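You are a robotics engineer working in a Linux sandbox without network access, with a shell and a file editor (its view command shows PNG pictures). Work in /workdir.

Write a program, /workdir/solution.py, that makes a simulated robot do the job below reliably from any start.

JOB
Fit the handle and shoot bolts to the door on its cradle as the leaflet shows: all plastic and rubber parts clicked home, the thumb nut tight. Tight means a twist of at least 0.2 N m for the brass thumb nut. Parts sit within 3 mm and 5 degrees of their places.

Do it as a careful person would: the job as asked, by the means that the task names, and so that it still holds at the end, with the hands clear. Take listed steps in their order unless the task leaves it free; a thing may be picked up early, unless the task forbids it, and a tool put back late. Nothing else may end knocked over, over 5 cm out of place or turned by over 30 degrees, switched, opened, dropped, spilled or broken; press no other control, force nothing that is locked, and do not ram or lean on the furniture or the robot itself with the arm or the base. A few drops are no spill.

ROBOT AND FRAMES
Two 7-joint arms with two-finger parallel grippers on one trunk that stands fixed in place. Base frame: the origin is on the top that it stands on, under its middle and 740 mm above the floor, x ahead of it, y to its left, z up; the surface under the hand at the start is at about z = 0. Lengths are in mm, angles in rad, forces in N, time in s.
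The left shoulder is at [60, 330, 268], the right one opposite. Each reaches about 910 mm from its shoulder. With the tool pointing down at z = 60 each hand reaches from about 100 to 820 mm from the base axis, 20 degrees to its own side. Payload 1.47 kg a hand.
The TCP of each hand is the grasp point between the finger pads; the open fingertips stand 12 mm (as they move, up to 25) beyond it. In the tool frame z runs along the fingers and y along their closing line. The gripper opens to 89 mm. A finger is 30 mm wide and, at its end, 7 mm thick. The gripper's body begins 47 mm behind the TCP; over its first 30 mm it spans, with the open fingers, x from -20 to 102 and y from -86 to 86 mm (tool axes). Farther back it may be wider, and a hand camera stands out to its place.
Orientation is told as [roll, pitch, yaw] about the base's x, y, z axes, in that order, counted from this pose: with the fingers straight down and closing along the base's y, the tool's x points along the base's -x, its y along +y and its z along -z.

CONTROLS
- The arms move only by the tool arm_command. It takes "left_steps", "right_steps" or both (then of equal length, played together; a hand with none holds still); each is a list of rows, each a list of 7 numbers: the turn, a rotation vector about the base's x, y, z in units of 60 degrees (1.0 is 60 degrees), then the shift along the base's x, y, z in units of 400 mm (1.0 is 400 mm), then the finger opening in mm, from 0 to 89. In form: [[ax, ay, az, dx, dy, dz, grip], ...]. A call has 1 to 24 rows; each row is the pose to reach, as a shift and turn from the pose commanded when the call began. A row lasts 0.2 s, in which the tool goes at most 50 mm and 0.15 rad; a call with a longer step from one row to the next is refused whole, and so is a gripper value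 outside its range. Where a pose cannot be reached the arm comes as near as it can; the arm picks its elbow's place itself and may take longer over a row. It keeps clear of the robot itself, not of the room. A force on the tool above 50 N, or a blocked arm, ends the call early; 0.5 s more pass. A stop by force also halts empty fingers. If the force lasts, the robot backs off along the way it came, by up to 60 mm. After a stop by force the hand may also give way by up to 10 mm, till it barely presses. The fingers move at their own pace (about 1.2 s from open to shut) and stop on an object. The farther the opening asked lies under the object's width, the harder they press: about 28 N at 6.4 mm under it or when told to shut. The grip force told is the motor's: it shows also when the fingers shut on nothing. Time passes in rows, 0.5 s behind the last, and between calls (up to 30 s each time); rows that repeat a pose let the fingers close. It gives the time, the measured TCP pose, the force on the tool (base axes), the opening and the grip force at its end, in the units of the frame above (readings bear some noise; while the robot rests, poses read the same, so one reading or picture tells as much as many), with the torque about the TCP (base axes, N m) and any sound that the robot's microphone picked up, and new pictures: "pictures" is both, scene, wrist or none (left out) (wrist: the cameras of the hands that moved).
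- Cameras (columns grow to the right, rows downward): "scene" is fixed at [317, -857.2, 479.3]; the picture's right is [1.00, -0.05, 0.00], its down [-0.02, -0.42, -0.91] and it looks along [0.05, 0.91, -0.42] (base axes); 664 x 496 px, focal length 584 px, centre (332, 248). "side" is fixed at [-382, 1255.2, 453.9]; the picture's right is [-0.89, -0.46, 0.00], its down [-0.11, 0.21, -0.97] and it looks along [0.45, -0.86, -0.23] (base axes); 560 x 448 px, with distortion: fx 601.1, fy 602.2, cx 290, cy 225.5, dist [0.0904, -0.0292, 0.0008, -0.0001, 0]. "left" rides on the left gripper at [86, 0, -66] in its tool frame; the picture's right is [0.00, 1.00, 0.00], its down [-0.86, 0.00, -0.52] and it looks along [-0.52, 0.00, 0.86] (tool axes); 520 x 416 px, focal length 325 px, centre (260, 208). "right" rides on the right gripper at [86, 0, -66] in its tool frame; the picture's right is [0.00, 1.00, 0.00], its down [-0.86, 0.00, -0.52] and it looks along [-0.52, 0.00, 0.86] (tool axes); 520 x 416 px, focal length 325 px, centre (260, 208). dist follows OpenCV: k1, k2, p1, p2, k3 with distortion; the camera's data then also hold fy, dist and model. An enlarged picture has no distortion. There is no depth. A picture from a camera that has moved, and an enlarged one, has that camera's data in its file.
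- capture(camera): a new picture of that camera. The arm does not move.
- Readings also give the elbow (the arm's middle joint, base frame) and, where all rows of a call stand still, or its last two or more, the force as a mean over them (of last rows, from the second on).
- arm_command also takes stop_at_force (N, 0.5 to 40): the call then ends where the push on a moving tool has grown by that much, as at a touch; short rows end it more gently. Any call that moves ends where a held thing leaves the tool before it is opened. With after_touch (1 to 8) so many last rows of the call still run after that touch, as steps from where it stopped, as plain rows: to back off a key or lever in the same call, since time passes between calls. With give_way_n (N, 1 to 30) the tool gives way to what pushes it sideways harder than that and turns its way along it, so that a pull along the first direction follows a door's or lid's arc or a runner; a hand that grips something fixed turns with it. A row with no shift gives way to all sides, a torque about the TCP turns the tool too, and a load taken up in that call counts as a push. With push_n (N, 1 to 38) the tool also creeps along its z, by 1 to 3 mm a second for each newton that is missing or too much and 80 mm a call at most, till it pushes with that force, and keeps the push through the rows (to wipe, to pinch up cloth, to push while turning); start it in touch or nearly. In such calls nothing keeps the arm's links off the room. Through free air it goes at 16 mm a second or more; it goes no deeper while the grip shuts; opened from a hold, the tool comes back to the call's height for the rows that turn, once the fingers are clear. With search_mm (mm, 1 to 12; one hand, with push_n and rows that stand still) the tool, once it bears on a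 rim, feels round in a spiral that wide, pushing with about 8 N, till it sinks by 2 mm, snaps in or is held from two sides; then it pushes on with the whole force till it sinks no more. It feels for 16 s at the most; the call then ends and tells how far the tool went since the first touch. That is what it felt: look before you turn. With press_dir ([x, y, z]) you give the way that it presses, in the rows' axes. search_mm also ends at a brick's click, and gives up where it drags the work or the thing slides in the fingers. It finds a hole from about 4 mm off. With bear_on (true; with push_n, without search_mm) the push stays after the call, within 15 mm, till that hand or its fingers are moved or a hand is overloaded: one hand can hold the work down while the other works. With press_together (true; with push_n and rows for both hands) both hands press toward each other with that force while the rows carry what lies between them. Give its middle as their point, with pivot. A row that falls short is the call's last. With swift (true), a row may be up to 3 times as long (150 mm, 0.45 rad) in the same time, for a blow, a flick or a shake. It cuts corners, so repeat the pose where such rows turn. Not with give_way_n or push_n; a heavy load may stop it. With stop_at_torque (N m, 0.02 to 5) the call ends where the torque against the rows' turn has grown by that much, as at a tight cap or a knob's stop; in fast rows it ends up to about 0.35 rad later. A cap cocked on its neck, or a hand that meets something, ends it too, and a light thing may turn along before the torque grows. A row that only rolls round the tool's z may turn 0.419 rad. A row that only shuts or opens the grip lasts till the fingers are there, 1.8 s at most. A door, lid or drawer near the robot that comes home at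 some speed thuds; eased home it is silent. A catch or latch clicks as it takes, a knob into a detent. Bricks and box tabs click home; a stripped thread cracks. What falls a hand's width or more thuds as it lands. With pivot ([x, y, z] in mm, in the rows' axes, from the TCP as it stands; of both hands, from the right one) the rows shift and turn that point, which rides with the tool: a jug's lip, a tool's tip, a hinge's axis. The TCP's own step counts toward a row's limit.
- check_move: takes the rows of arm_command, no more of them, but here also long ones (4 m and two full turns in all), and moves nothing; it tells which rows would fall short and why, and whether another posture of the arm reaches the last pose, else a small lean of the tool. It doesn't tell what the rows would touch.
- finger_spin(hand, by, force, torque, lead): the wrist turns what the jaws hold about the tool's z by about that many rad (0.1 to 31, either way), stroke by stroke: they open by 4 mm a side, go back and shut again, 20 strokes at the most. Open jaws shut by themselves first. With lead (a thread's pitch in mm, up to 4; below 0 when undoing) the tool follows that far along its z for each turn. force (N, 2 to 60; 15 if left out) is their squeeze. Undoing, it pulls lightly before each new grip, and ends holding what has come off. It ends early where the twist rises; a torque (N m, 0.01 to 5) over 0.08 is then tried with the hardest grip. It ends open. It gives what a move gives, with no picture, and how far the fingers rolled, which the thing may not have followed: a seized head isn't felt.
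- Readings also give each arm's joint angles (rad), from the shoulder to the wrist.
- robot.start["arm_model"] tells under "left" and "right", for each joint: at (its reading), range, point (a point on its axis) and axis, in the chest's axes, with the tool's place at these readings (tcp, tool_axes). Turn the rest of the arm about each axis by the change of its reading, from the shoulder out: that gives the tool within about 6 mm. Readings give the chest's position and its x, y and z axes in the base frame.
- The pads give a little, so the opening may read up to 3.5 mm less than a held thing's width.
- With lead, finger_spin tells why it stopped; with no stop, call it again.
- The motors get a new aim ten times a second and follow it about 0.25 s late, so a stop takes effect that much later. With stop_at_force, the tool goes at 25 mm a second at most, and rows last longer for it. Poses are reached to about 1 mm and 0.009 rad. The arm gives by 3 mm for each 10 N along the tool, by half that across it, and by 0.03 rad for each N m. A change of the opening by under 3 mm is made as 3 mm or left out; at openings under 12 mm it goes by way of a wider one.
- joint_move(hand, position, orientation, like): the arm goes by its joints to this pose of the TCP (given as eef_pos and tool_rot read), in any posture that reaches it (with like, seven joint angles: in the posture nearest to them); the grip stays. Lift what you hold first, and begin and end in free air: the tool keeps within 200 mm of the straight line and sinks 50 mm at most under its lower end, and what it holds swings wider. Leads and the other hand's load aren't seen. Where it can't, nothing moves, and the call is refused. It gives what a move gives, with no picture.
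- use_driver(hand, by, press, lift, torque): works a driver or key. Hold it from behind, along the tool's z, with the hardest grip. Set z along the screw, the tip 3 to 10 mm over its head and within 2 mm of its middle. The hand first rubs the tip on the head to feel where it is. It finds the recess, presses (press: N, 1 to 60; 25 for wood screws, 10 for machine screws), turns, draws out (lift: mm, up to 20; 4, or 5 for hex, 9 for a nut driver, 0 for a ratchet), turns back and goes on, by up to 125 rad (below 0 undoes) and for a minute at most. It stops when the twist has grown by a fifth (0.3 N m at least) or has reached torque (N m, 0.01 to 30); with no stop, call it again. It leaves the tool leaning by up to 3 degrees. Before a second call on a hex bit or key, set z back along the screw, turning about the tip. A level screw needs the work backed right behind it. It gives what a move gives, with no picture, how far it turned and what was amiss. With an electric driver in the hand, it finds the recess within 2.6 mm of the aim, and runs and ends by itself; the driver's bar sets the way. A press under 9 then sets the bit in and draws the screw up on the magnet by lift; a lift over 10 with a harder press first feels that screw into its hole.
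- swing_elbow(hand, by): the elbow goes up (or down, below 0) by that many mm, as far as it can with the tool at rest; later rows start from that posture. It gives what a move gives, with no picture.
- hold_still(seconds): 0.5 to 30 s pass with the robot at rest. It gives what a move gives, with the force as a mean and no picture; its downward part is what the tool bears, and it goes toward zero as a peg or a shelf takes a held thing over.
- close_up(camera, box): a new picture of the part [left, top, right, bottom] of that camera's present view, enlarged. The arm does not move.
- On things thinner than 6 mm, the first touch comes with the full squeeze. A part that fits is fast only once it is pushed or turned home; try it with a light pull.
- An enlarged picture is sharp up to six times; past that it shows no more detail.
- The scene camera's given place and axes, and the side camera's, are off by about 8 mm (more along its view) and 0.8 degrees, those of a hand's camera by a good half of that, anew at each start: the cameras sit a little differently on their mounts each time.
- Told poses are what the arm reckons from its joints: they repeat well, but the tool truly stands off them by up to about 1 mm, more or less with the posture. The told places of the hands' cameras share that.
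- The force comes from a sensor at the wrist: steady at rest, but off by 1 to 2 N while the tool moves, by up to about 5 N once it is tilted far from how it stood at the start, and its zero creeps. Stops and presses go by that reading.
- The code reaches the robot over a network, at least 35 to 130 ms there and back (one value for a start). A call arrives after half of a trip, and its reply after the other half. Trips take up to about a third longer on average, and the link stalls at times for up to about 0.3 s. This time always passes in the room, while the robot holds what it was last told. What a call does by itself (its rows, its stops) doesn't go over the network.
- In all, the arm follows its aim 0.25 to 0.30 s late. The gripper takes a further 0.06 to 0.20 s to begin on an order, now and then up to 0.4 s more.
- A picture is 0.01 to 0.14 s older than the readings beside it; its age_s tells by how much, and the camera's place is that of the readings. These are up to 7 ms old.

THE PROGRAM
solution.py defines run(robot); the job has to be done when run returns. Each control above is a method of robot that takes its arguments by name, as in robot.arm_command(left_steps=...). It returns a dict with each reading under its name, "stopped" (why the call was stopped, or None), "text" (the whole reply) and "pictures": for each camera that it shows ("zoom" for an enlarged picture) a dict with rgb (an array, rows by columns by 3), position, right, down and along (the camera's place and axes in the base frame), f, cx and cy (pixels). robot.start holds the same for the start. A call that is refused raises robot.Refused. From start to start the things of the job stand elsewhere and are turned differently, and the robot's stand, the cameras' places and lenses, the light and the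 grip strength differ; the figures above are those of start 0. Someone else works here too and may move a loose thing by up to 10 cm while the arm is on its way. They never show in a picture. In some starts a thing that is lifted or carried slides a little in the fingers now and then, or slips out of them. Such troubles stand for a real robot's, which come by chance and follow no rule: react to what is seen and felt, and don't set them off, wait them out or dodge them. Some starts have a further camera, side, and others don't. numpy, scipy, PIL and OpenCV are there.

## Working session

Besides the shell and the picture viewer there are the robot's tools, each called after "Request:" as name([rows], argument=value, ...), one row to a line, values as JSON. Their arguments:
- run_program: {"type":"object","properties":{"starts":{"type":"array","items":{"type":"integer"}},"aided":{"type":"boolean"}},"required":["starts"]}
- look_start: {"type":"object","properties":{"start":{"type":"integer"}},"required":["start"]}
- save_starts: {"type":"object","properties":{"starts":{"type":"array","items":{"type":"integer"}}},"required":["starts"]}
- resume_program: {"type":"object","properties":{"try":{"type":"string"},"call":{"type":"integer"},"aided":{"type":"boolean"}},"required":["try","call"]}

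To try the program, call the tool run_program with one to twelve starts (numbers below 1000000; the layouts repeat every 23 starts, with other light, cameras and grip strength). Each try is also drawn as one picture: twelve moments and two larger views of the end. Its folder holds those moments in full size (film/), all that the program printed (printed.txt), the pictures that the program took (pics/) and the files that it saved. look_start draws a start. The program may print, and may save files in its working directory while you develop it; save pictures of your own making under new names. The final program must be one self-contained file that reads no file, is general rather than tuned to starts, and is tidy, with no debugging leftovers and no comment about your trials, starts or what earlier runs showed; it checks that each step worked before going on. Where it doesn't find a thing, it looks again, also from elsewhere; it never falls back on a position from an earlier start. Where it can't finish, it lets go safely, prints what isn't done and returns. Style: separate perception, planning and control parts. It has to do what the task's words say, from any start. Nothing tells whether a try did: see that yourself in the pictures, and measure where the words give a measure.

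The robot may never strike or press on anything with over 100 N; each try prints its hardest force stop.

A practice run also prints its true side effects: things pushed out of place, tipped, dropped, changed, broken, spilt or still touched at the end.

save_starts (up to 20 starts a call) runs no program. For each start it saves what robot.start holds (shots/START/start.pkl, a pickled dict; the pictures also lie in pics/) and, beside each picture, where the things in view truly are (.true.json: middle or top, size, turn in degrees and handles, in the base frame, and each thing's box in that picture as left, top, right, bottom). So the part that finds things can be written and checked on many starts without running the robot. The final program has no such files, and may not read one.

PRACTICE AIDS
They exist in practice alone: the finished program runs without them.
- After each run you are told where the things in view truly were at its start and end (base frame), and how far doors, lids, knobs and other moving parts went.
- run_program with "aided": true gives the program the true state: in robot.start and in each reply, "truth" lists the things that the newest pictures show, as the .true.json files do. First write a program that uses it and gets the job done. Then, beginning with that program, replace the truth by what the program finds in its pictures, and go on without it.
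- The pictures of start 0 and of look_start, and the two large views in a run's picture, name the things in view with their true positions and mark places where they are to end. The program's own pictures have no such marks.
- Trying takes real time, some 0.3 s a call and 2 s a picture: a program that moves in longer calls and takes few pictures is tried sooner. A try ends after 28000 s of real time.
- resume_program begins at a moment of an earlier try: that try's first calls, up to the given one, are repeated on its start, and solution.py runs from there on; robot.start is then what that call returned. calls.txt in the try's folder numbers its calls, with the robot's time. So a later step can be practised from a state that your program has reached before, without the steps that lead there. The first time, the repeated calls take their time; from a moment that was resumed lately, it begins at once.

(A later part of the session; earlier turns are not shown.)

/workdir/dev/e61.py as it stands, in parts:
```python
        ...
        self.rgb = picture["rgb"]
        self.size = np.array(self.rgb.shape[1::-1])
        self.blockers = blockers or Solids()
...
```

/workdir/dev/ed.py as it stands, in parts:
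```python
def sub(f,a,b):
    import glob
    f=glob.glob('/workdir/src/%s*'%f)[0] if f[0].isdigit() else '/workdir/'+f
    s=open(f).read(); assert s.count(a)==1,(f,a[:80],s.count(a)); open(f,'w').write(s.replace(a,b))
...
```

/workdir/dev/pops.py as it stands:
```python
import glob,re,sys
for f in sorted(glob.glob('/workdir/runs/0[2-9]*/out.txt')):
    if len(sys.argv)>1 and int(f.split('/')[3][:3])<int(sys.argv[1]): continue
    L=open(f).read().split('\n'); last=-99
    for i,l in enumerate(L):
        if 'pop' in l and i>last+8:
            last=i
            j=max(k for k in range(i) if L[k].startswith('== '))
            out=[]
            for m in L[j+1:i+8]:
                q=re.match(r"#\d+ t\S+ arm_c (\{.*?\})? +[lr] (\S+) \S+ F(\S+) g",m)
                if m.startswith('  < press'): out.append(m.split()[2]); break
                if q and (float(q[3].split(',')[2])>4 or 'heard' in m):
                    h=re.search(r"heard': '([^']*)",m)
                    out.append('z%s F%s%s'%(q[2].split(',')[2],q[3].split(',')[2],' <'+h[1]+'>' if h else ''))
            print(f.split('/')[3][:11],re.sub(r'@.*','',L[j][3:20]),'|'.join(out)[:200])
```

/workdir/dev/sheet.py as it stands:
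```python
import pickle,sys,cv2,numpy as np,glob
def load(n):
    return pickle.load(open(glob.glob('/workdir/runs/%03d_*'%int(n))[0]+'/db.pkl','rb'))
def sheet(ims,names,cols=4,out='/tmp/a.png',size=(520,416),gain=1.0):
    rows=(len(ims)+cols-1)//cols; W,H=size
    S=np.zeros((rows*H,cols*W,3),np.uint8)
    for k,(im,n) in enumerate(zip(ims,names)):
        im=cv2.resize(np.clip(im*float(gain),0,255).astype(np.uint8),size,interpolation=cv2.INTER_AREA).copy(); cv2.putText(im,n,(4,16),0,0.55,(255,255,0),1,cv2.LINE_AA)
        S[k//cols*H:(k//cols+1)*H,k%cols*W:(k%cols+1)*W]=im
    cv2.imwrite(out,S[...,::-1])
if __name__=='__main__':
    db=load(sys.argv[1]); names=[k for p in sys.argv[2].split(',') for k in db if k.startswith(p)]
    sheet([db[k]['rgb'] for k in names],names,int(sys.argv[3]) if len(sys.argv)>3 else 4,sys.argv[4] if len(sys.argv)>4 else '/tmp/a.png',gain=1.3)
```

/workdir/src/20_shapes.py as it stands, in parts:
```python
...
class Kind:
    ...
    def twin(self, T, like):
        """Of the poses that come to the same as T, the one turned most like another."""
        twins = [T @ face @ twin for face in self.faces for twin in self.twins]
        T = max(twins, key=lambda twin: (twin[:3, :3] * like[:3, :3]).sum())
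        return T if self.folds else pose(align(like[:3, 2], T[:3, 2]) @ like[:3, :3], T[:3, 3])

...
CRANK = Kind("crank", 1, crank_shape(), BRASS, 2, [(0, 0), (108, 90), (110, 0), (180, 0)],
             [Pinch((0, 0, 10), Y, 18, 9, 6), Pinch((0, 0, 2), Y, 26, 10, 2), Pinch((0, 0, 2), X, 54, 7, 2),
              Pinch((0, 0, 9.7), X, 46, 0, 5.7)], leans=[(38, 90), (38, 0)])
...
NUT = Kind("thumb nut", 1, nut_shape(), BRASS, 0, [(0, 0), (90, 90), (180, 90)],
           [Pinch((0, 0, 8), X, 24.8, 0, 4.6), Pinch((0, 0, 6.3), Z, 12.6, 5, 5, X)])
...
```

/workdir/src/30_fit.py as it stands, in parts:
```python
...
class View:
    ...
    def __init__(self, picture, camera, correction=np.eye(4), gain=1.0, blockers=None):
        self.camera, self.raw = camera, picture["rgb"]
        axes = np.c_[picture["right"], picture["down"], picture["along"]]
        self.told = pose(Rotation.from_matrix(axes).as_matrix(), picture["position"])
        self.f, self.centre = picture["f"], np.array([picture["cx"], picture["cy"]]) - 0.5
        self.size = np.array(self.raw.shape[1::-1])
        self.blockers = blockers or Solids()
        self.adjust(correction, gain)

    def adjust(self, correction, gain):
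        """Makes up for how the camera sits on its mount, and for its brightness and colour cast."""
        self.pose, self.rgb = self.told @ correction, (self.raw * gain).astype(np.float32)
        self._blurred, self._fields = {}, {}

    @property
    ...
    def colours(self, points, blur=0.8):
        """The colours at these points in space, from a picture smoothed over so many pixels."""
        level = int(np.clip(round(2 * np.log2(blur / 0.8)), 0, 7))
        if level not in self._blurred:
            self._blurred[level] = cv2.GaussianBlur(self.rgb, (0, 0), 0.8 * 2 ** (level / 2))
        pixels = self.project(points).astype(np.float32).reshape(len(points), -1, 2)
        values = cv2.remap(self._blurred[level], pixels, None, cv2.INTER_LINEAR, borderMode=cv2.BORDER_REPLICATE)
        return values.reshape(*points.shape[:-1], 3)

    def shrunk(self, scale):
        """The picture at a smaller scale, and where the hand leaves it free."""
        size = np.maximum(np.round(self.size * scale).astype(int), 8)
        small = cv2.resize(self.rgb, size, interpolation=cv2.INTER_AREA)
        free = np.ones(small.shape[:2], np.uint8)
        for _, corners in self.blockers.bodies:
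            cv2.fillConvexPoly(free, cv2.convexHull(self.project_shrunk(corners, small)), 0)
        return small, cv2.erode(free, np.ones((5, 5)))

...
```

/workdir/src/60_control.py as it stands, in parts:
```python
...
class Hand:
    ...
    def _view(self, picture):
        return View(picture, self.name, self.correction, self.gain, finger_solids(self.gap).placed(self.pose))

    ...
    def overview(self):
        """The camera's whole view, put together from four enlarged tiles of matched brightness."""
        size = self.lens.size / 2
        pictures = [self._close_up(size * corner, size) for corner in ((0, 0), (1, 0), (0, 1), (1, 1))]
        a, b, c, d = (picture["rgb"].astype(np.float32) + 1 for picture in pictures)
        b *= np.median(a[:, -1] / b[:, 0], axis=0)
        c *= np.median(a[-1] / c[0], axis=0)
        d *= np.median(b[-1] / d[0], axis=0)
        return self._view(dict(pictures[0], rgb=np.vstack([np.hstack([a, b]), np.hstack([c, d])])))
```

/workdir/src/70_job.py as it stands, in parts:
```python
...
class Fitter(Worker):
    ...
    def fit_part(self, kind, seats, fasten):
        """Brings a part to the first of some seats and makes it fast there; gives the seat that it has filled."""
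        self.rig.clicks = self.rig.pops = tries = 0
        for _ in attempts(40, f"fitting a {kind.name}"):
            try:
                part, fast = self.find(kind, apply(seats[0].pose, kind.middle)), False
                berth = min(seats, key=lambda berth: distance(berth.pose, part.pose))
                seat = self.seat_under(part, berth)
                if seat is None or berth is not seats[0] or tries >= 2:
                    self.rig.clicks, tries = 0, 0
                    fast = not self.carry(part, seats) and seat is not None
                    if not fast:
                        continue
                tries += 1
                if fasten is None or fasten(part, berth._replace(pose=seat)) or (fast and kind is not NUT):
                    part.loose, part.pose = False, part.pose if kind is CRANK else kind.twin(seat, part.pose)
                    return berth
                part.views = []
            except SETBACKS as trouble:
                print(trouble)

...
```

```bash
cd /workdir && python dev/v.py 53 97 690 776 1 | head -70; cat dev/v.py; cat dev/rp.py
```

```text
  > pose_from_two Fit([279.9 -375.2 69.8 y-89.9 t2.0] s0.69 n457) f121 f122 share (0.81 0.93) misfit 1.9
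  > fit Fit([260.3 -375.9 66.0 y-179.6 t0.2] s0.62 n688) f123 f124 share (0.65 0.86) misfit 0.1
  seat shift [0.41 0.02 0.  ]
  > fit Fit([275.4 -376.1 51.9 y-0.1 t0.0] s0.65 n799) f125 f126
  seat shift [ 0.33 -0.02  0.  ]
692 done: put the shoot bolts on their pins
692 == fit_parts clip (B[239.8 -376.0 74.0 y-0.1 t0.0] B[279.8 -375.8 74.0 y-0.1 t0.0]) 
692 == inspect clip@[428.6 -808.6 0.0 y0.0 t0.1]
  > pose_from_one Fit([430.0 -808.2 -0.0 y0.0 t0.2] s0.86 n153) f127 share (0.97) misfit 1.5
  < journey (2.65 Grip(r [425.0 -805.3 29.1 y-30.0 t169.8] w14/30 room1.5 hold[0.0, -10.4, 3.8]) Grip(r [234.1 -374.5 105.5 y-15.1 t170.0] w14/23 room4.0 hold[-0.0, -10.4, 3.8] -> [239.8 -376.0 76.5 y-105.1 t0.0])) 1.3s
  > fit Fit([429.2 -808.0 -0.0 y-119.9 t0.3] s0.87 n153) f128 share (0.94) misfit 0.8
  > pose_in_hand Fit([239.8 -376.3 106.5 y-105.2 t0.2] s0.75 n71) f129 share (0.70) misfit 0.3
  > fit Fit([259.6 -375.4 66.0 y-179.5 t0.2] s0.72 n287) f130 share (0.95) misfit 0.2
  seat shift [-0.26  0.43  0.  ]
#310 t737.6 arm_c {saf: 3} r 235.0,-374.6,105.0 0.0,-0.175,2.878 F-0.8,-0.1,1.1 g13.6/28 STOP 4 (right hand): F
  > fit Fit([240.5 -376.0 75.7 y-105.1 t0.2] s0.85 n144) f131 share (0.85) misfit 1.1
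  > fit Fit([260.4 -375.7 66.0 y-179.2 t0.2] s0.80 n212) f132 share (0.96) misfit 0.4
  seat shift [ 0.52 -0.01  0.  ]
740 == press clip@[240.5 -376.0 75.7 y-105.1 t0.2] B[240.4 -376.0 74.0 y-0.1 t0.0]
740   < touch (right [232.2 -373.8 112.0 y-15.0 t172.0]) 0.1s
#317 t748.8 arm_c {'push_n': 13, 'give_way_n': 2} r 232.9,-373.2,112.9 0.002,-0.131,2.878 F-1.8,-0.4,10.9 g0.0/22
#318 t750.9 arm_c {'push_n': 25, 'give_way_n': 2} r 232.6,-374.0,111.7 0.0,-0.12,2.878 F-5.3,1.4,25.9 g0.0/22  {'heard': 'pop'}
#319 t752.9 arm_c {'push_n': 37, 'give_way_n': 2} r 231.0,-374.0,111.0 -0.002,-0.084,2.883 F-4.7,1.7,36.7 g0.0/22  {'heard': 'snap'}
757   < press False 0.2s
  > fit Fit([260.4 -375.7 66.0 y-179.2 t0.2] s0.80 n212) f133 share (0.95) misfit 0.3
  seat shift [0.52 0.21 0.  ]
757 == press crank@[259.8 -375.9 66.0 y-179.7 t0.2] B[260.4 -375.7 66.0 y-179.7 t0.2]
757   < touch None 0.1s
757 the fingers can't get at the crank
  > fit Fit([260.4 -375.7 66.0 y-179.2 t0.2] s0.80 n212) f134 share (0.96) misfit 0.4
  seat shift [ 0.52 -0.01  0.  ]
757 == press clip@[240.5 -376.0 75.7 y-105.1 t0.2] B[240.4 -376.0 74.0 y-0.1 t0.0]
757   < touch (right [232.2 -378.2 112.0 y15.0 t172.0]) 0.1s
#325 t767.8 arm_c {'push_n': 13, 'give_way_n': 2} r 232.5,-378.7,112.7 0.007,-0.133,-2.881 F-1.7,0.5,10.7 g0.0/22
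#326 t769.9 arm_c {'push_n': 25, 'give_way_n': 2} r 231.6,-378.3,111.8 0.01,-0.122,-2.881 F-2.2,0.0,22.7 g0.0/22
#327 t771.8 arm_c {'push_n': 37, 'give_way_n': 2} r 230.7,-378.7,110.7 0.007,-0.092,-2.883 F-5.9,-0.2,39.2 g0.0/22
776   < press False 0.2s
  > fit Fit([260.4 -375.7 66.0 y-179.2 t0.2] s0.80 n212) f135 share (0.95) misfit 0.3
  seat shift [0.52 0.21 0.  ]
776 == press crank@[259.8 -375.9 66.0 y-179.7 t0.2] B[260.4 -375.7 66.0 y-179.7 t0.2]
776   < touch None 0.0s
776 the fingers can't get at the crank
  > fit Fit([260.4 -375.7 66.0 y-179.2 t0.2] s0.80 n212) f136 share (0.96) misfit 0.4
  seat shift [ 0.52 -0.01  0.  ]
  < journey (5.60 Grip(r [232.6 -378.2 103.1 y-165.0 t170.0] w14/30 room1.6 hold[0.0, 12.7, 2.2]) Grip(r [231.9 -378.1 103.9 y-165.1 t170.0] w14/23 room2.4 hold[-0.0, 12.7, 2.2] -> [239.8 -376.0 76.5 y104.9 t0.0])) 1.0s
"""v.py RUN START [from_t] [to_t] [level]: compact log. level 0: events only, 1: + fits, 2: all"""
import sys,re,glob
run,start=int(sys.argv[1]),sys.argv[2]
t0=float(sys.argv[3]) if len(sys.argv)>3 else 0; t1=float(sys.argv[4]) if len(sys.argv)>4 else 1e9
lv=int(sys.argv[5]) if len(sys.argv)>5 else 0
t=0
for l in open(glob.glob('/workdir/runs/%03d_start%s/out.txt'%(run,start))[0]):
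    l=l.rstrip()
    m=re.match(r'#\d+ t([\d.]+)',l)
    if m: t=float(m.group(1))
    if not t0<=t<=t1: continue
    l=re.sub(r",? ?'stops so far': '[^']*'",'',l).replace(' {}','')
    l=re.sub(r",? ?'hardest press of[^']*': '[^']*'",'',l).replace(' {}','').replace("'stop_at_force'",'saf').replace("'press_dir': [0, 0, -1], ",'').replace('it sank and bears again, or is held from two sides','sank').replace('bolt guide','guide'); l=re.sub(r'<bound method.*','',l); l=re.sub(r'(f\d+)_\w+',r'\1',l)
    if l.startswith('#'):
        odd='REFUSED' in l or 'heard' in l or re.search(r'g[\d.]+/\d+ +[a-zA-Z]{2}',l) and not re.search(r'STOP \d+ \(\w+ hand\): F *$',l)
        if lv>=2 or odd or lv==1 and ('STOP' in l or 'push_n' in l): print(l[:260])
    elif l.startswith('  >') or l.startswith('  seat'):
        if lv>=1: print(re.sub(r'^(  > \w+) \[.*?\] =',r'\1',l)[:200])
    elif l.startswith('  scan'):
        if lv>=1: print(l[:900].replace('bolt guide','guide').replace('shoot bolt','bolt').replace(', ',','))
    elif l.startswith('  < route') or l.startswith('  < journey') or l.startswith('  < placement'):
        print(re.sub(r' -> \[.*?\]','',l,count=1)[:230])
    elif l.startswith('==') or l.startswith('  <'):
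        if re.match(r'== (pick|place|lower|seat_under)',l) or re.match(r'  < \w+ True',l) or l.startswith('  < seat_under') : continue
        if lv>=1 or l.startswith('  <') and 'touch' not in l or re.match('== (recover|make_room)',l): print('%.0f'%t,l[:120])
    elif l.strip(): print('%.0f'%t,l[:250])
"""replay of a run with its own solution.py; load(run,start) -> (namespace, go)"""
import glob,io,contextlib,sys
import lib
def load(run,start):
    d=glob.glob('/workdir/runs/%03d_start%s'%(run,start))[0]
    text=open(d+'/solution.py').read(); text=text[:text.index('\nVERBOSE=True')]
    ns={'__name__':'replayed'}; exec(compile(text,'old','exec'),ns)
    rp=lib.Replay(lib.readlog(run,start)); ns['RP']=rp
    def go():
        try: ns['run'](rp)
        except rp.End as e: print('END',e)
    return ns,go
```

```bash
cd /workdir/dev && export PYTHONPATH=.:$PYTHONPATH && cat trace.py | head -80; grep -n "def readlog" -A25 lib.py; grep -n "class Replay" -A40 lib.py; python pops.py 43 | tail -30
```

```text
VERBOSE=True
def _fmt(v):
    if isinstance(v,Fit): return 'Fit(%s s%.2f n%d)'%(_fmt(v.pose),v.score,v.seen)
    if isinstance(v,Grip): return 'Grip(%s %s w%.0f/%.0f room%.1f hold%s -> %s)'%(v.hand.name[0],_fmt(v.tool),v.width,v.opening,v.room,apply(inverse(v.part)@v.tool,fingertip(v.width)*Z).round(1).tolist(),_fmt(v.part))
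    if isinstance(v,np.ndarray) and v.shape==(4,4): return '[%.1f %.1f %.1f y%.1f t%.1f]'%(*v[:3,3],np.degrees(yaw_of(v)),np.degrees(angle(v[:3,2],Z)))
    if isinstance(v,np.ndarray): return str(v.round(1).tolist())
    if isinstance(v,Thing): return '%s@%s'%(v.kind.name if v.kind else 'thing',_fmt(v.pose))
    if isinstance(v,(Kind,Hand)): return v.name
    if isinstance(v,float): return '%.2f'%v
    if isinstance(v,Berth): return 'B'+_fmt(v.pose)
    if isinstance(v,(tuple,list)): return '('+' '.join(_fmt(x) for x in v[:4])+')'
    if isinstance(v,(View,Solids,Shape,Planner,dict)): return '.'
    return str(v)
_depth=[0]; _pics=[0]
def _draw(view,shape,T,others,tag):
    im=np.clip(view.rgb,0,255).astype(np.uint8).copy()
    P,t=edges_in_sight(shape,T,view,others)
    for u in view.project(P): cv2.circle(im,tuple(int(v) for v in u*16),10,(0,255,0),-1,cv2.LINE_AA,4)
    _pics[0]+=1; name='f%03d_%s'%(_pics[0],tag); cv2.imwrite(name+'.jpg',im[...,::-1]); return name
def _wrapf(name,getargs):
    f=globals()[name]
    def g(*a,**k):
        _depth[0]+=1
        try: r=f(*a,**k)
        finally: _depth[0]-=1
        if _depth[0]==0 or name=='fit' and _depth[0]==100:
            shape,T,views,others=getargs(*a,**k); tag=''
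            if isinstance(r,Fit):
                tag=' '.join(_draw(v,shape,r.pose,others,name) for v in views[:2])
                kinds=[q for q in KINDS if q.shape is shape]
                if kinds: tag+=' share '+_fmt([outline_share(kinds[0],r.pose,v,others) for v in views[:2]])+' misfit %.1f'%kinds[0].misfit(r.pose,T)
            print('  >',name,_fmt(T),'=',_fmt(r),tag)
        return r
    globals()[name]=g
_wrapf('fit',lambda shape,T,views,slack,reaches=None,others=None,frame=None:(shape,T,views,others))
_wrapf('best_fit',lambda shape,poses,views,slack,reaches,others=None:(shape,poses[0] if poses else np.eye(4),views,others))
_wrapf('pose_from_one',lambda kind,hint,view,others:(kind.shape,hint,[view],others))
_wrapf('pose_from_two',lambda kind,hints,views,others:(kind.shape,hints[0],views,others))
_wrapf('pose_in_hand',lambda kind,T,tool,view:(kind.shape,T,[view],None))
_wrapf('find_door',lambda view,c,a,b:(DOOR,at(*c),[view],None))
def _wrapm(cls,name,quiet=False,after=None):
    f=getattr(cls,name)
    def g(self,*a,**k):
        t=_tm.process_time()
        if not quiet: print('==',name,*map(_fmt,a))
        _depth[0]+=quiet
        try: r=f(self,*a,**k)
        finally: _depth[0]-=quiet
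        if r is not None and not quiet or name in('journey','placement','touch','shove'): print('  <',name,_fmt(r),'%.1fs'%(_tm.process_time()-t))
        if after: after(self,_tm.process_time()-t)
        return r
    setattr(cls,name,g)
def _show(b,t): print('  scan %.1fs:'%t,'; '.join('%s%s %.2f %s t%.0f'%('' if p in b.loose() else '?',p.kind.name,p.score,p.middle.round().astype(int).tolist(),np.degrees(angle(p.pose[:3,2],Z))) for p in b.things if p.kind and p.loose))
_wrapm(Bench,'scan',True,_show)
for _n in('journey','placement','touch','shove'): _wrapm(Planner,_n,True)
for _n in('calibrate','inspect','pick','place','recover','make_room','shove','lower'): _wrapm(Worker,_n)
for _n in('fit_parts','seat_under','press','tighten','try_twist','carry_door','clear_cradle'): _wrapm(Fitter,_n)
_cb=colour_balance
def colour_balance(*a):
    r=_cb(*a); print('  mount gain',r); return r
_lo=Fitter.look_over
def _look_over(self):
    global merit
    m=merit
    def merit(k,*a):
        _depth[0]+=1; r=m(k,*a); _depth[0]-=1; print('  > merit',k.name,'%.2f'%r); return r
    _lo(self)
Fitter.look_over=_look_over
_mc=mount_correction
def mount_correction(s):
    r=_mc(s); print('  mount',np.degrees(turn_vector(r[0][:3,:3])),r[0][:3,3],_fmt(r[1]),'spread %.2f'%r[2]); return r
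_sas=seat_as_seen
def seat_as_seen(seat,*a):
    _depth[0]+=1
    try: r=_sas(seat,*a)
    finally: _depth[0]-=1
    fit(a[0].shape,shifted(a[0].pose,(r-seat)[:3,3]),a[1],(0.002,0.002,0.02,.3,.3,0.3),(1,.4),a[2]); print('  seat shift',(r-seat)[:3,3]); return r
69:def readlog(run,start=None):
70-    d=glob.glob('/workdir/runs/%03d_start%s'%(run,'*' if start is None else start))[0]; out=[]
71-    with open(d+'/log.pkl','rb') as f:
72-        while True:
73-            try: n,kw,r=pickle.load(f)
74-            except EOFError: return out
75-            out.append((n,kw,r))
76-def unpack(r):
77-    return dict(r,pictures={k:dict(p,rgb=cv2.imdecode(p['rgb'],1)) for k,p in r['pictures'].items()})
78-class Replay:
79-    class Refused(Exception): pass
80-    class End(BaseException): pass
81-    def __init__(s,log): s.log=log; s.start=unpack(log[0][2]); s.n=0
82-    def __getattr__(s,name):
83-        def call(**kw):
84-            s.n+=1
85-            if s.n>=len(s.log): raise s.End('end of log')
86-            n,k,r=s.log[s.n]
87-            if n!=name: raise s.End('call %d: %s but log has %s'%(s.n,name,n))
88-            if isinstance(r,str): raise s.Refused(r)
89-            return unpack(r)
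90-        return call
91-def survey(run,start):
92-    log=readlog(run,start); rp=Replay(log); rig=Rig(rp); out=[]
93-    while rp.n+1<len(log):
94-        n,kw,r=log[rp.n+1]
78:class Replay:
79-    class Refused(Exception): pass
80-    class End(BaseException): pass
81-    def __init__(s,log): s.log=log; s.start=unpack(log[0][2]); s.n=0
82-    def __getattr__(s,name):
83-        def call(**kw):
84-            s.n+=1
85-            if s.n>=len(s.log): raise s.End('end of log')
86-            n,k,r=s.log[s.n]
87-            if n!=name: raise s.End('call %d: %s but log has %s'%(s.n,name,n))
88-            if isinstance(r,str): raise s.Refused(r)
89-            return unpack(r)
90-        return call
91-def survey(run,start):
92-    log=readlog(run,start); rp=Replay(log); rig=Rig(rp); out=[]
93-    while rp.n+1<len(log):
94-        n,kw,r=log[rp.n+1]
95-        if n=='close_up':
96-            h=rig.hands[kw['camera']=='right']; v=h.overview(); v.hand=h; out.append(v)
97-        else:
98-            try: rig.call(n)
99-            except rp.Refused: pass
100-    return rig,out
043_start56 press clip z112.5 F11.0|z110.7 F27.0 <snap, pop>|z109.9 F37.7 <snap>|True
046_start89 press clip z110.9 F12.6|z109.2 F23.2 <snap, pop>|z108.7 F37.1 <snap>|z109.9 F7.3|True
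048_start68 press clip z110.9 F12.7|z109.2 F24.1 <snap, pop>|z108.6 F37.6 <snap>|z109.6 F7.8|True
048_start79 press clip z112.5 F14.9|z111.1 F24.6 <pop>|z109.8 F36.9 <snap, snap>|True
048_start80 press clip z109.6 F12.3|z107.9 F25.0 <snap, pop>|z107.6 F35.6 <snap>|z108.3 F5.2 <pop>|False
048_start80 lower right [289. z116.5 F4.1|z101.9 F1.6 <pop>
048_start80 shove bolt guide z94.8 F0.5 <pop, thud>
048_start81 press clip z110.5 F12.6|z108.8 F24.5 <snap, pop>|z108.3 F36.9 <snap>|z109.7 F6.6|True
048_start84 press clip z111.2 F11.8|z109.9 F23.7|z109.1 F35.4 <snap, pop>|z109.0 F41.2|z109.9 F12.9 <snap>|True
048_start84 press clip z111.0 F11.4|z110.1 F26.0|z108.8 F36.0 <snap, pop>|z108.7 F40.6|z109.6 F13.6 <snap>|True
053_start77 press clip z112.5 F10.4|z111.4 F25.0 <pop>|z110.0 F37.0 <snap, snap>|True
053_start85 press clip z112.2 F13.6|z111.4 F25.5 <pop>|z110.5 F37.8 <snap>|z109.6 F41.5 <snap>|True
053_start95 press clip z111.5 F12.3|z109.8 F24.2 <snap, pop>|z109.6 F34.1 <snap>|z110.3 F10.4|True
053_start97 press clip z112.9 F10.9|z111.7 F25.9 <pop>|z111.0 F36.7 <snap>|z110.9 F43.2|False
```

```bash
cd /workdir && cat src/35_bench.py
```

```text
FLAT = (0.001, 0.001, 0.05, 6, 6, 0.5)
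RESTING = (0.015, 0.015, 0.2, 3, 3, 0.2)
FREE = (0.3, 0.3, 0.3, 4, 4, 4)
SQUARE = (-0.05, 0, 0.05)


def tones(colours):
    """Redness, yellowness and lightness, on scales that don't depend on the exposure."""
    red, green, blue = np.moveaxis(np.log(colours + 5.0), -1, 0)
    return np.stack([red - green, green - blue, np.log(colours.mean(axis=-1) + 5)], axis=-1)


def colour_balance(views, door):
    """The gains for red, green and blue with which some views show the door's inside as a middle grey."""
    floor = apply(door, grid((25, 0, 2), 12, 150, 6.0))
    seen = np.median(np.vstack([view.colours(floor)[view.covers(floor)] for view in views]), axis=0) + 1
    return np.clip(seen.mean(), 110, 255) * np.array([1.03, 0.995, 0.975]) / seen


def outline_share(kind, T, view, others=None):
    """The share of a part's outline along which a view shows its colour inside and another outside."""
    points, tangents = edges_in_sight(kind.shape, T, view, others)
    step = unit(np.cross(tangents, points - view.eye)) * max(1.0, 2.3 * view.pixel_size(T[:3, 3]))
    body = kind.shape.solids.placed(T)
    ahead, behind = (body.hide(2 * (points + k * step) - view.eye, view.eye) for k in (1, -1))
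    rim = ahead != behind
    if rim.sum() < 6:
        return 0.0
    inward = np.where(ahead[rim, None], step[rim], -step[rim])
    inside, outside = (tones(view.colours(points[rim] + k * inward)) for k in (1, -1))
    distinct = np.linalg.norm(inside - outside, axis=1) > 0.13
    inside[:, 2] -= outside[:, 2]
    return float(np.mean(distinct & np.all((inside > kind.colour.low) & (inside < kind.colour.high), axis=1)))


def peaks(response, view, least, spacing):
    """The pixels of a view at which a shrunk map of it has peaks, the highest first."""
    rows, columns = np.nonzero((response > least) & (response == cv2.dilate(response, np.ones((spacing, spacing)))))
    order = np.argsort(-response[rows, columns])
    return (np.c_[columns, rows][order] + 0.5) * view.size / response.shape[::-1] - 0.5


def blobs(kind, view, count):
    """Pixels where something of a part's size and colour stands out from its ground, the clearest first."""
    cell = kind.radius / 6
    small, free = view.shrunk(min(view.pixel_size(view.on_level(view.size / 2, 10)[0]) / cell, 1.0))
    ground = cv2.medianBlur(np.clip(small, 0, 255).astype(np.uint8), 25)
    tone = tones(cv2.GaussianBlur(small, (0, 0), 1.6))
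    tone[..., 2] -= tones(ground)[..., 2]
    fits = np.all((tone > np.subtract(kind.colour.low, 0.08)) & (tone < np.add(kind.colour.high, 0.08)), axis=2)
    tone[..., :2] -= tones(ground)[..., :2]
    response = np.maximum(tone @ kind.colour.contrast, 0).astype(np.float32) * fits
    response = (cv2.GaussianBlur(response, (0, 0), 2.0) - cv2.GaussianBlur(response, (0, 0), 6.0)) * free
    return peaks(response, view, 0.07, 9)[:count]


def odd_spots(kind, view, things, covered):
    """Pixels around which many edges of a part's colour are neither those of some things nor in covered room."""
    small, free = view.shrunk(min(view.pixel_size(view.on_level(view.size / 2, 10)[0]) / 1.5, 1.0))
    for thing in things:
        points, tangents = edges_in_sight(thing.shape, thing.pose, view)
        strokes = view.project_shrunk(points[:, None] + tangents[:, None] * [[-3], [3]], small)
        cv2.polylines(free, list(strokes), False, 0, 5)
    for _, corners in covered.bodies:
        if ((corners - view.eye) @ view.pose[:3, 2]).min() > 10:
            outline = cv2.convexHull(view.project_shrunk(corners, small))
            cv2.polylines(cv2.fillConvexPoly(free, outline, 0), [outline], True, 0, 7)
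    tone = tones(cv2.GaussianBlur(small, (0, 0), 0.7))
    fits = np.all((tone > kind.colour.low)[..., :2] & (tone < kind.colour.high)[..., :2], axis=2)
    detail = np.minimum(np.square((tone[..., 2] - cv2.GaussianBlur(tone[..., 2], (0, 0), 1.2)) / 0.03), 1)
    return peaks(cv2.GaussianBlur(detail * fits * free, (0, 0), 15), view, 0.1, 25)


def best_fit(shape, poses, views, slack, reaches, others=None):
    fits = [fit(shape, T, views, slack, reaches, others) for T in poses]
    return max(fits, key=lambda f: f.score * f.seen / (f.seen + 25), default=Fit(np.eye(4), 0.0, 0))


def with_ends_matched(bolt, views, slack, others):
    """A shoot bolt's fit, slid along its length or turned end for end till the views show its eye and its tip."""
    poses = [bolt.pose @ end @ at(x) for end in (at(), at(2 * BOLT.middle[0], yaw=PI)) for x in range(-16, 17, 4)]
    ends = best_fit(BOLT_ENDS, poses, views, (0.002, 0.002, 0.002, 1.5, 1.5, 0.5), (2.5, 1.2, 0.5), others)
    found = fit(BOLT.shape, ends.pose, views, slack, (1.2, 0.5), others)
    return found._replace(score=(found.score + ends.score) / 2)


def clip_marks(T, view):
    """How clearly a view shows a clip's dark groove and its hole where a pose has them."""
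    def lightness(points):
        return np.log(view.colours(apply(T, points)).mean(axis=(0, 2)) + 5)

    sight, groove, hole = unit(apply(inverse(T), view.eye)), 0.0, 0.0
    ring = np.array([[turn(a * Z) @ X] for a in np.arange(0, 2 * PI, 0.12)])
    facing = ring[ring[:, 0] @ sight > 0.4]
    if len(facing):
        wall = lightness(7 * facing + np.arange(7, 10, 0.1)[:, None] * Z)
        groove = (np.minimum(wall[:-8], wall[8:]) - wall[4:-4]).max()
    if sight[2] < -0.15:
        hole = lightness(ring * [[5], [1.5]]) @ (1, -1)
    return max(groove, 0) + 0.3 * max(hole, 0)


def with_cap_matched(clip, views, slack, others):
    """The fit of a clip that lies on its side, turned end for end if its groove and its hole say so."""
    turned = clip.pose @ pose(turn(PI * X), CLIP_WALL * Z)
    if abs(turned[2, 2]) > 0.7 or sum(clip_marks(turned, view) - clip_marks(clip.pose, view) for view in views) < 0.05:
        return clip
    return clip._replace(pose=fit(CLIP.shape, turned, views, slack, (1.2, 0.5), others).pose)


def likeliest(kind, poses, views, slack, reaches, others):
    """Of the fits of a part that begin at some poses, the one that edges, colour and room bear out best."""
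    def weight(found):
        share = np.mean([outline_share(kind, found.pose, view, others) for view in views])
        points = apply(found.pose, kind.shape.points)
        sunk = np.mean((others.clearance(points) < -1.5) | (points[:, 2] < -3.5))
        shown = found.seen / (found.seen + 2 * kind.radius * len(views))
        return found.score * (0.6 + share) * shown * max(1 - 5 * sunk, 0.6)

    fits = [fit(kind.shape, T, views, slack, reaches, others) for T in poses]
    if kind is BOLT:
        fits = [with_ends_matched(found, views, slack, others) for found in sorted(fits, key=weight)[-4:]]
    best = max(fits, key=weight)
    return with_cap_matched(best, views, slack, others) if kind is CLIP else best


def find_flat(shape, views, centre, half_x, half_y, yaws, others=None, cell=3.0):
    """Looks in a region of the bench for a thing that stands flat."""
    poses = []
    for view in views:
        shifts = grid((0, 0, 0), half_x, half_y, cell)
        shifts = shifts[view.covers(shifts + centre, -100)]
        if len(shifts):
            poses += search(shape, [at(*centre, yaw) for yaw in yaws], view, shifts, cell, 2)
    return best_fit(shape, poses, views, FLAT, (2 * cell, cell, 1.5, 0.8), others)


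def find_door(view, centre, half_x, half_y):
    """Looks for the door around a point, allowing for a camera that sits off its told place."""
    guesses = [at(*centre, yaw) for yaw in np.arange(-4, 5) * 0.05]
    poses = search(DOOR, guesses, view, grid((0, 0, 0), half_x, half_y, 4.0), 4.0, 2)
    return best_fit(DOOR, poses, [view], (0.03, 0.03, 0.05, 8, 8, 15), (8, 5, 3, 1.5, 0.8))


def find_fallen_door(views, centre, others):
    """Looks around a point for the door, lying at any slant on the bench or the cradle."""
    guesses, corners = [], DOOR.solids.corners
    for yaw, roll, pitch in itertools.product(np.arange(-4, 5) * 0.06, np.arange(-4, 5) * 0.25, np.arange(-2, 3) * 0.1):
        R = turn(yaw * Z) @ turn(pitch * X) @ turn(roll * Y)
        guesses += [pose(R, (*centre[:2], foot - (corners @ R[2]).min())) for foot in (0, 20, 40, 60)]
    poses = [T for view in views[-2:] for T in search(DOOR, guesses, view, grid((0, 0, 0), 96, 72, 6.0), 6.0, 6)]
    return best_fit(DOOR, poses, views, (0.2, 0.2, 0.1, 10, 10, 20), (12, 8, 5, 3, 1.5, 0.8), others)


def door_misfit(T, seat):
    """How far any point of the door is from its place, along any axis."""
    return np.abs(apply(T, DOOR.points) - apply(seat, DOOR.points)).max()


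def door_is_seated(T, seat):
    """Whether the door lies flat between the cradle's tabs. On one of them, an end of it would stand high."""
    return door_misfit(T, seat) < 7 and (apply(T, DOOR.points) - apply(seat, DOOR.points))[:, 2].max() < 4


def guesses_at(kind, rests, view, pixel, ground):
    """Poses of a part whose middle shows at a pixel, for each way to lie on the ground."""
    step = min(0.26, 5 / kind.radius)
    placed = [(T, view.on_level(pixel, ground + apply(T, kind.middle)[2])[0]) for T in rests]
    return [shifted(spun, (x, y, ground)) for T, (x, y, _) in placed for spun in kind.spun(T, step)]


def merit(kind, T, views, others):
    """How well the views that show a place bear out a part there, by its edges and by its colour."""
    marks, others = [(0.0, 1e-3)], others.near(apply(T, kind.middle), kind.radius + 100)
    for view in views:
        if view.covers(apply(T, kind.middle)):
            poses = search(kind.shape, [T], view, grid((0, 0, 0), 7, 7, 1.0), 1.0, 1)
            found = best_fit(kind.shape, poses, [view], RESTING, (1.5,), others)
            share = outline_share(kind, found.pose, view, others)
            marks.append((found.score * share * min(found.seen / 70, 1), found.seen))
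    marks, weights = np.transpose(marks)
    return float(np.average(marks, weights=weights))


def pose_from_one(kind, hint, view, others):
    """The pose of a part that lies in a usual way near a hinted pose, from a close view."""
    cell, poses = max(kind.radius / 40, 0.7), [hint]
    pixel, shifts = view.project(apply(hint, kind.middle)), grid((0, 0, 0), 18 * cell, 18 * cell, cell)
    levels, counts = np.unique(others.level_under(apply(hint, kind.shape.points) + 8 * Z).round(), return_counts=True)
    for ground in levels[np.argsort(-counts)[:3]]:
        poses += search(kind.shape, guesses_at(kind, kind.rests, view, pixel, ground), view, shifts, cell, 3)
    return likeliest(kind, poses, [view], RESTING, (3, 1.5, 0.8, 0.4), others)


def guesses_around(kind, pivot, point):
    """Poses of a part, turned in every way that it may lie, that have a place of it at a point."""
    tilts = np.radians({BOLT: (0, 6, 12, 20), WASHER: (0, 15, 30, 45)}.get(kind, np.arange(0, 181, 22.5)))
    rests = [kind.lying(tilt, azimuth) for tilt in tilts for azimuth in (
        np.arange(0, 2 * PI / kind.folds, 0.45 / max(np.sin(tilt), 0.05)) if kind.folds else [PI / 2])]
    return [shifted(T, point - apply(T, pivot)) for rest in rests for T in kind.spun(rest, min(0.26, 7 / kind.radius))]


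def pose_from_two(kind, hints, views, others):
    """The pose of a part that lies in any way near the first of some hinted poses, from two close views."""
    point, cell = apply(hints[0], kind.middle), max(kind.radius / 30, 0.7)
    guesses, poses = guesses_around(kind, kind.middle, point), list(hints)
    for first, second in (views, views[::-1]):
        ray = unit(point - first.eye)
        along = (np.arange(-25, 26)[:, None, None] * cell * ray + grid((0, 0, 0), cell, cell, cell)).reshape(-1, 3)
        for T in search(kind.shape, guesses, first, grid((0, 0, 0), 12 * cell, 12 * cell, cell), cell, 6):
            poses += search(kind.shape, [T], second, along, cell, 1)
    return likeliest(kind, poses, views, FREE, (4 * cell, 2.5 * cell, 1.5 * cell, 0.5), others)


def pose_in_hand(kind, T, tool, view):
    """The pose of a held part that was gripped at T, but may have slid between the fingers.

    One view hardly tells how far off the part is, so a slide is taken to go down and out of the fingers.
    """
    closing, ray = tool[:3, 1], T[:3, 3] - view.eye
    ray = unit(ray - (ray @ closing) * closing)
    pads = pose(np.c_[np.cross(closing, ray), closing, ray], apply(tool, (0, 0, 18)))
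    fall = unit(tool[:3, 2] - Z) @ pads[:3, :3]

    def slide(distance_seen):
        """The shift, in the axes of the pads, that shows as so long across the view."""
        beyond = max(distance_seen * np.sign(fall[0]) - 1.3, 0)
        return np.array([distance_seen, 0, beyond * fall[2] / max(abs(fall[0]), 0.5)])

    def settle(guess, turning):
        found = fit(kind.shape, guess, [view], (0.015, turning, 0.015, 1.5, 1, 1.2), (2.5, 1.2, 0.5),
                    frame=pose(pads[:3, :3], (guess @ inverse(T) @ pads)[:3, 3]))
        shift = (inverse(pads) @ found.pose @ inverse(T) @ pads)[:3, 3]
        return found._replace(pose=shifted(found.pose, (slide(shift[0])[2] - shift[2]) * ray))

    def weight(found):
        way = distance(found.pose @ inverse(T) @ pads, pads)
        share = outline_share(kind, found.pose, view)
        return found.score * np.sqrt(found.seen) * (0.6 + share) / (1 + (way / 25) ** 2)

    firm = settle(T, 0.008)
    if firm.score > 0.55 and kind.misfit(firm.pose, T) < 1.8:
        return firm
    guesses = [pads @ pose(turn(a * Y), aside * Y) @ inverse(pads) @ T
               for a in np.arange(-8, 9) * 0.08 for aside in (-1.2, 0, 1.2)]
    shifts = np.array([slide(way) for way in np.arange(-14, 15) * 0.7]) @ pads[:3, :3].T
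    slid = max((settle(guess, 0.1) for guess in [firm.pose] + search(kind.shape, guesses, view, shifts, 0.7, 5)),
               key=weight)
    return slid if weight(slid) > 1.2 * weight(firm) else firm


def seat_as_seen(seat, anchor, views, others):
    """A seat, shifted to where the views show the thing that it belongs to."""
    def shift(found):
        return (found.pose @ inverse(anchor.pose) @ seat - seat)[:3, 3] * (1, 1, 0)

    slack = (0.002, 0.002, 0.01 if anchor.kind is None else 0.03, 1.5, 1.5, 0.3)
    fits = [fit(anchor.shape, shifted(anchor.pose, aside), views, slack, (2, 1, 0.4), others)
            for aside in grid((0, 0, 0), 2.4, 2.4, 2.4)]
    found = max(fits, key=lambda f: f.score * f.seen / (f.seen + 25) / (1 + (np.linalg.norm(shift(f)) / 5) ** 2))
    trusted = found.score > 0.3 and found.seen > 20 and np.linalg.norm(shift(found)) < 6
    return shifted(seat, shift(found)) if trusted else seat


class Thing:
    """A shape at a pose. A part has a kind, and is loose till it is fitted."""

    def __init__(self, shape, T, kind=None, score=1.0):
        self.shape, self.pose, self.kind, self.score = shape, T, kind, score
        self.loose = kind is not None
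        self.views = []  # close views that show the part where it is now
        self.failures = 0

    @property
    def middle(self):
        return apply(self.pose, self.kind.middle if self.kind else (0, 0, 0))

    @property
    def solids(self):
        return self.shape.solids.placed(self.pose)


def lies_over(thing, part):
    """Whether a part lies on the cradle or in the door, as the thing may be, or close to where the door is held."""
    return bool(np.all(np.abs(apply(inverse(thing.pose), part.middle)[:2]) < (76, 196)))


class Bench:
    """What is known of the things on the bench."""

    def __init__(self):
        self.clear()

    def clear(self):
        self.things, self.dismissed = [], []
        self.door = self.cradle = self.board = None
        self.foreign = robot_room() + unexplored_room()

    def add(self, *arguments):
        self.things.append(Thing(*arguments))
        return self.things[-1]

    def fitted(self, kind):
        return [t for t in self.things if t.kind is kind and not t.loose]

    def sightings(self, kind):
        """The loose parts of a kind that may be there, the surest first."""
        return sorted((t for t in self.things if t.kind is kind and t.loose), key=lambda t: -t.score)

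    def loose(self, kinds=KINDS):
        """The surest sightings, as many of each kind as are still to be fitted."""
        return [t for kind in kinds for t in self.sightings(kind)[:kind.count - len(self.fitted(kind))]]

    def solids(self, without=(), loose=True):
        things = [t for t in self.things if not t.loose] + (self.loose() if loose else [])
        return Solids(body for t in things if t not in without for body in t.solids.bodies) + self.foreign

    def in_work_place(self, points):
        """Which points lie on this job's stretch of the bench, clear of the things that aren't part of it."""
        offsets = points[:, 1] - self.cradle.pose[1, 3]
        clear = self.foreign.clearance(points * (1, 1, 0) + 10 * Z) > 4
        return clear & (offsets > -610) & (offsets < 520) & (points[:, 0] > -40)

    def dismiss(self, part):
        self.things = [t for t in self.things if t is not part]
        self.dismissed.append(part)

    def _rivals(self, kind, middle):
        """The sightings that can't be true if a part of this kind has its middle there."""
        return [t for t in self.things if t.kind and (t.kind is kind or max(kind.radius, t.kind.radius) < 35)
                and np.linalg.norm(t.middle - middle) < 0.6 * min(kind.radius + t.kind.radius, 50)]

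    def is_fitted(self, kind, T):
        """Whether a pose lies in a part of its kind that is fitted already."""
        points = apply(T, kind.shape.points[::4])
        return any(np.median(t.solids.clearance(points)) < 3 for t in self.fitted(kind))

    def drop_doubles(self, part):
        doubles = [t for t in self._rivals(part.kind, part.middle) if t.loose and t.score < 0.5]
        doubles += [t for t in self.sightings(part.kind) if np.linalg.norm(t.middle - part.middle) < 8]
        self.things = [t for t in self.things if t is part or t not in doubles]

    def _on_mark(self, point):
        """Whether a label or a hole lies there that can pass for a part."""
        marks = [apply(self.cradle.pose, (59, y, 0)) for y in range(-24, 25, 12)]
        marks += [apply(self.door.pose, (SPINDLE_X, 0, 0)), apply(self.board.pose, (30, 54, 0))]
        return any(np.linalg.norm((mark - point)[:2]) < 13 for mark in marks)

    def note(self, kind, T, views, others):
        """Takes a sighting of a part, unless something surer is known to be there."""
        middle = apply(T, kind.middle)
        usual = abs(T[2, 2] - kind.rests[0][2, 2]) < 0.2
        doubts = sum(t.kind is kind and np.linalg.norm(t.middle - middle) < 15 for t in self.dismissed)
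        score = merit(kind, T, views, others) * (1.0 if usual else 0.75) * 0.5 ** (doubts + self._on_mark(middle))
        rivals = self._rivals(kind, middle)
        if score > 0.17 and all(t.loose and t.score < score for t in rivals) and not self.is_fitted(kind, T):
            self.things = [t for t in self.things if t not in rivals]
            self.add(kind.shape, T, kind, score)

    def find_neighbours(self, views):
        """Finds the things around the cradle that are not part of the job."""
        x, y, _ = self.cradle.pose[:3, 3]
        self.foreign = robot_room() + surroundings_room().placed(at(x, y))
        found = find_flat(LEAFLET, views, (x + 280, y, 0), 70, 200, np.arange(-3, 4) * 0.04, cell=4.0)
        for T in [found.pose] if found.score > 0.3 else [at(x + 255, y + aside) for aside in (-150, 150)]:
            self.foreign += LEAFLET.solids.placed(T)
        found = find_flat(OTHER_KIT, views, (x + 30, y + 600, 0), 120, 170, SQUARE)
        if found.score > 0.35:
            self.foreign += other_kit_room().placed(found.pose)

    def _blob_poses(self, kind, view, fixed):
        """Poses of a small part that may explain the spots of its colour in a view."""
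        raised, tried = fixed.placed(at(z=6)), 0
        for pixel in blobs(kind, view, 60):
            point = raised.first_hit(view.on_level(pixel, 6), view.eye)
            known = [t for t in self.things if t.kind and t.score > 0.55
                     and np.linalg.norm(view.project(t.middle) - pixel) * view.pixel_size(t.middle) < 11]
            if known or not self.in_work_place(point)[0] or tried >= kind.count + 7:
                continue
            tried, cell = tried + 1, max(view.pixel_size(point[0]), 0.9)
            near = fixed.near(point[0], 110)
            guesses = guesses_at(kind, kind.rests, view, pixel, near.level_under(point[0]))
            poses = search(kind.shape, guesses, view, grid((0, 0, 0), kind.radius / 2, kind.radius / 2, cell), cell, 3)
            yield best_fit(kind.shape, poses, [view], RESTING, (2.5, 1.2), near)

    def _edge_poses(self, kind, view, fixed, levels, rests):
        """Poses of a part that match the edges anywhere in a view."""
        cell = float(np.clip(kind.radius / 10, 1.2, 3.0))
        corners = view.on_level(view.size * np.array([(0.5, 0.5), (0, 0), (1, 1)]), 0)
        half = min(np.linalg.norm(corners[1:] - corners[0], axis=1).max(), 450)
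        coarse = grid(corners[0], half, half, 5 * cell)
        coarse = coarse[self.in_work_place(coarse)]
        ground = fixed.level_under(coarse + 90 * Z)
        for level in levels:
            shifts = coarse[(np.abs(ground - level) < 13) & view.covers(coarse + level * Z, 5)] - corners[0]
            shifts = (shifts[:, None] + grid((0, 0, 0), 2 * cell, 2 * cell, cell)).reshape(-1, 3)
            guesses = [shifted(T, corners[0] + level * Z)
                       for rest in rests for T in kind.spun(rest, 2 * cell / kind.radius)]
            for T in search(kind.shape, guesses, view, shifts, cell, 2 * kind.count + 2) if len(shifts) else ():
                yield fit(kind.shape, T, [view], (0.02, 0.02, 0.1, 6, 6, 0.5), (2 * cell, cell, 1.2), fixed)

    def _propped_handles(self, view, fixed):
        """Poses of the handle, at any slant, that may explain the odd spots in a view."""
        covered = sum((t.solids for t in self.loose() if t.kind is not HANDLE), self.foreign)
        spots = odd_spots(HANDLE, view, [t for t in self.things if not t.loose], covered)
        points = fixed.placed(at(z=18)).first_hit(view.on_level(spots, 22), view.eye) if len(spots) else spots
        for point in points[self.in_work_place(points)][:3] if len(points) else ():
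            guesses = [T for T in guesses_around(HANDLE, (10, 0, 30), point)
                       if apply(T, HANDLE.shape.solids.corners)[:, 2].min() > -25]
            poses = search(HANDLE.shape, guesses, view, grid((0, 0, 0), 26, 26, 2.2), 2.2, 16)
            yield likeliest(HANDLE, poses, [view], FREE, (10, 6, 3, 1.2), fixed.near(point, 150))

    def scan(self, views, kinds, thorough=False):
        """Notes the loose parts of these kinds that the views show."""
        fixed = self.solids(loose=False)
        for rack in [t for t in self.things if t.shape is RACK and BOLT in kinds]:
            for y in RACK_ROWS:
                poses = [rack.pose @ at(0, y, RACK_TOP, yaw) @ at(-BOLT.middle[0]) for yaw in (0, PI)]
                self.note(BOLT, best_fit(BOLT.shape, poses, views, FLAT, (5, 3, 1.5, 0.8)).pose, views, fixed)
        for kind, view in itertools.product(kinds, views):
            wanting = len([t for t in self.loose([kind]) if t.score > 0.4]) + len(self.fitted(kind)) < kind.count
            fits = [self._blob_poses(kind, view, fixed)] if kind in SMALL_KINDS else []
            if wanting and thorough:
                levels = (0, RACK_TOP, CRADLE_TOP + 20) if kind is BOLT else (0, BOARD_TOP, CRADLE_TOP + 2)
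                fits.append(self._edge_poses(kind, view, fixed, levels, kind.rests))
                fits += [self._propped_handles(view, fixed)] if kind is HANDLE else []
            elif wanting and not fits:
                fits.append(self._edge_poses(kind, view, fixed, (RACK_TOP if kind is BOLT else 0,), kind.rests[:1]))
            for found in itertools.chain(*fits):
                if found.score > 0.3 and found.seen > 25:
                    self.note(kind, found.pose, views, fixed)
```

```bash
cd /workdir/dev && export PYTHONPATH=.:$PYTHONPATH && cat > mem2.py <<'EOF'
import sys,re
src=open('mem.py').read()
hook='''
import tracemalloc,gc
tracemalloc.start()
def wrap(owner,name):
    g=owner[name] if isinstance(owner,dict) else getattr(owner,name)
    def h(*a,**k):
        c0,_=tracemalloc.get_traced_memory(); tracemalloc.reset_peak()
        r=g(*a,**k)
        c,p=tracemalloc.get_traced_memory()
        if p-c0>TOP.get(name,(0,))[0]: TOP[name]=(p-c0,c0)
        return r
    if isinstance(owner,dict): owner[name]=h
    else: setattr(owner,name,h)
TOP={}
for n in ('fit','blobs'): wrap(ns,n)
wrap(ns['View'],'edge_field')
for n in('level_under','clearance','first_hit'): wrap(ns['Solids'],n)
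sc=ns['Bench'].scan
def scan(self,views,*a,**k):
    r=sc(self,views,*a,**k)
    print('views',len(views),'rss',rss(),[ (len(v._blurred),len(v._fields),round(sum(x.nbytes for x in v._fields.values())/1e6)) for v in views],tracemalloc.get_traced_memory()[0]/1e6)
    print({k:(round(a/1e6),round(b/1e6)) for k,(a,b) in TOP.items()})
    raise R.End('stop')
ns['Bench'].scan=scan
'''
exec(src.replace("try: ns['run']",hook+"try: ns['run']"))
EOF
timeout 550 python mem2.py 53 96 own 2>&1 | tail -8
```

```text
{'zoom': (416, 520, 3)}
{'zoom': (416, 520, 3)}
{'zoom': (416, 520, 3)}
{'zoom': (416, 520, 3)}
views 5 rss 452.2265625 [(2, 5, 14), (2, 5, 14), (2, 5, 14), (2, 5, 14), (2, 5, 14)] 287.343534
{'edge_field': (48, 276), 'fit': (60, 115), 'blobs': (24, 282), 'first_hit': (0, 233), 'clearance': (12, 288), 'level_under': (1, 288)}
stop
peak 452.03515625
```

```bash
cd /workdir/dev && export PYTHONPATH=.:$PYTHONPATH && mkdir -p keep53 && cp ../src/*.py keep53/ && grep -n "\.rgb\|\.raw" ../src/*.py trace.py && cat ed.py && cat > e62.py <<'EOF'
from ed import sub
sub('30','''        self.camera, self.raw = camera, picture["rgb"]
''','''        self.camera, self.rgb = camera, picture["rgb"]
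''')
sub('30','''np.array(self.raw.shape[1::-1])''','''np.array(self.rgb.shape[1::-1])''')
sub('30','''        self.pose, self.rgb = self.told @ correction, (self.raw * gain).astype(np.float32)
        self._blurred, self._fields = {}, {}
''','''        self.pose, self.gain = self.told @ correction, np.float32(gain)
        self._blurred, self._fields = {}, {}

    def _balanced(self):
        return self.rgb.astype(np.float32) * self.gain
''')
sub('30','cv2.GaussianBlur(self.rgb, (0, 0), 0.8 *','cv2.GaussianBlur(self._balanced(), (0, 0), 0.8 *')
sub('30','cv2.resize(self.rgb, size,','cv2.resize(self._balanced(), size,')
sub('60','''        return self._view(dict(pictures[0], rgb=np.vstack([np.hstack([a, b]), np.hstack([c, d])])))''',
'''        return self._view(dict(pictures[0], rgb=np.vstack([np.hstack([a, b]), np.hstack([c, d])]).astype(np.float16)))''')
sub('35','''        self.things = [t for t in self.things if t is not part]
        self.dismissed.append(part)''','''        self.things, part.views = [t for t in self.things if t is not part], []
        self.dismissed.append(part)''')
sub('70','''                if fasten is None or fasten(part, berth._replace(pose=seat)) or (fast and kind is not NUT):
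                    part.loose, part.pose = False, part.pose if kind is CRANK else kind.twin(seat, part.pose)
                    return berth
                part.views = []
''','''                home = fasten is None or fasten(part, berth._replace(pose=seat)) or (fast and kind is not NUT)
                part.views = []
                if home:
                    part.loose, part.pose = False, part.pose if kind is CRANK else kind.twin(seat, part.pose)
                    return berth
''')
EOF
python e62.py && timeout 550 python mem.py 53 97 2>&1 | grep -v "^done\|zoom"
```

```text
../src/30_fit.py:9:        self.camera, self.raw = camera, picture["rgb"]
../src/30_fit.py:13:        self.size = np.array(self.raw.shape[1::-1])
../src/30_fit.py:19:        self.pose, self.rgb = self.told @ correction, (self.raw * gain).astype(np.float32)
../src/30_fit.py:49:            self._blurred[level] = cv2.GaussianBlur(self.rgb, (0, 0), 0.8 * 2 ** (level / 2))
../src/30_fit.py:57:        small = cv2.resize(self.rgb, size, interpolation=cv2.INTER_AREA)
../src/60_control.py:67:        self.correction, self.gain = np.eye(4), np.clip(75 / self.lens.rgb.mean(), 1, 4)
trace.py:16:    im=np.clip(view.rgb,0,255).astype(np.uint8).copy()
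def sub(f,a,b):
    import glob
    f=glob.glob('/workdir/src/%s*'%f)[0] if f[0].isdigit() else '/workdir/'+f
    s=open(f).read(); assert s.count(a)==1,(f,a[:80],s.count(a)); open(f,'w').write(s.replace(a,b))
def between(f,a,b,new):
    import glob
    f=glob.glob('/workdir/src/%s*'%f)[0]
    s=open(f).read(); assert s.count(a)==1,(f,a,s.count(a)); i=s.index(a); j=s.index(b,i) if b else len(s); open(f,'w').write(s[:i]+new+s[j:])
1 joint_move rss 113 peak 121 cpu 1
10 arm_command rss 143 peak 143 cpu 1
13 joint_move rss 159 peak 159 cpu 2
37 arm_command rss 177 peak 177 cpu 5
61 arm_command rss 146 peak 374 cpu 30
after import 92.64453125
differs at 99
peak 373.75390625
```

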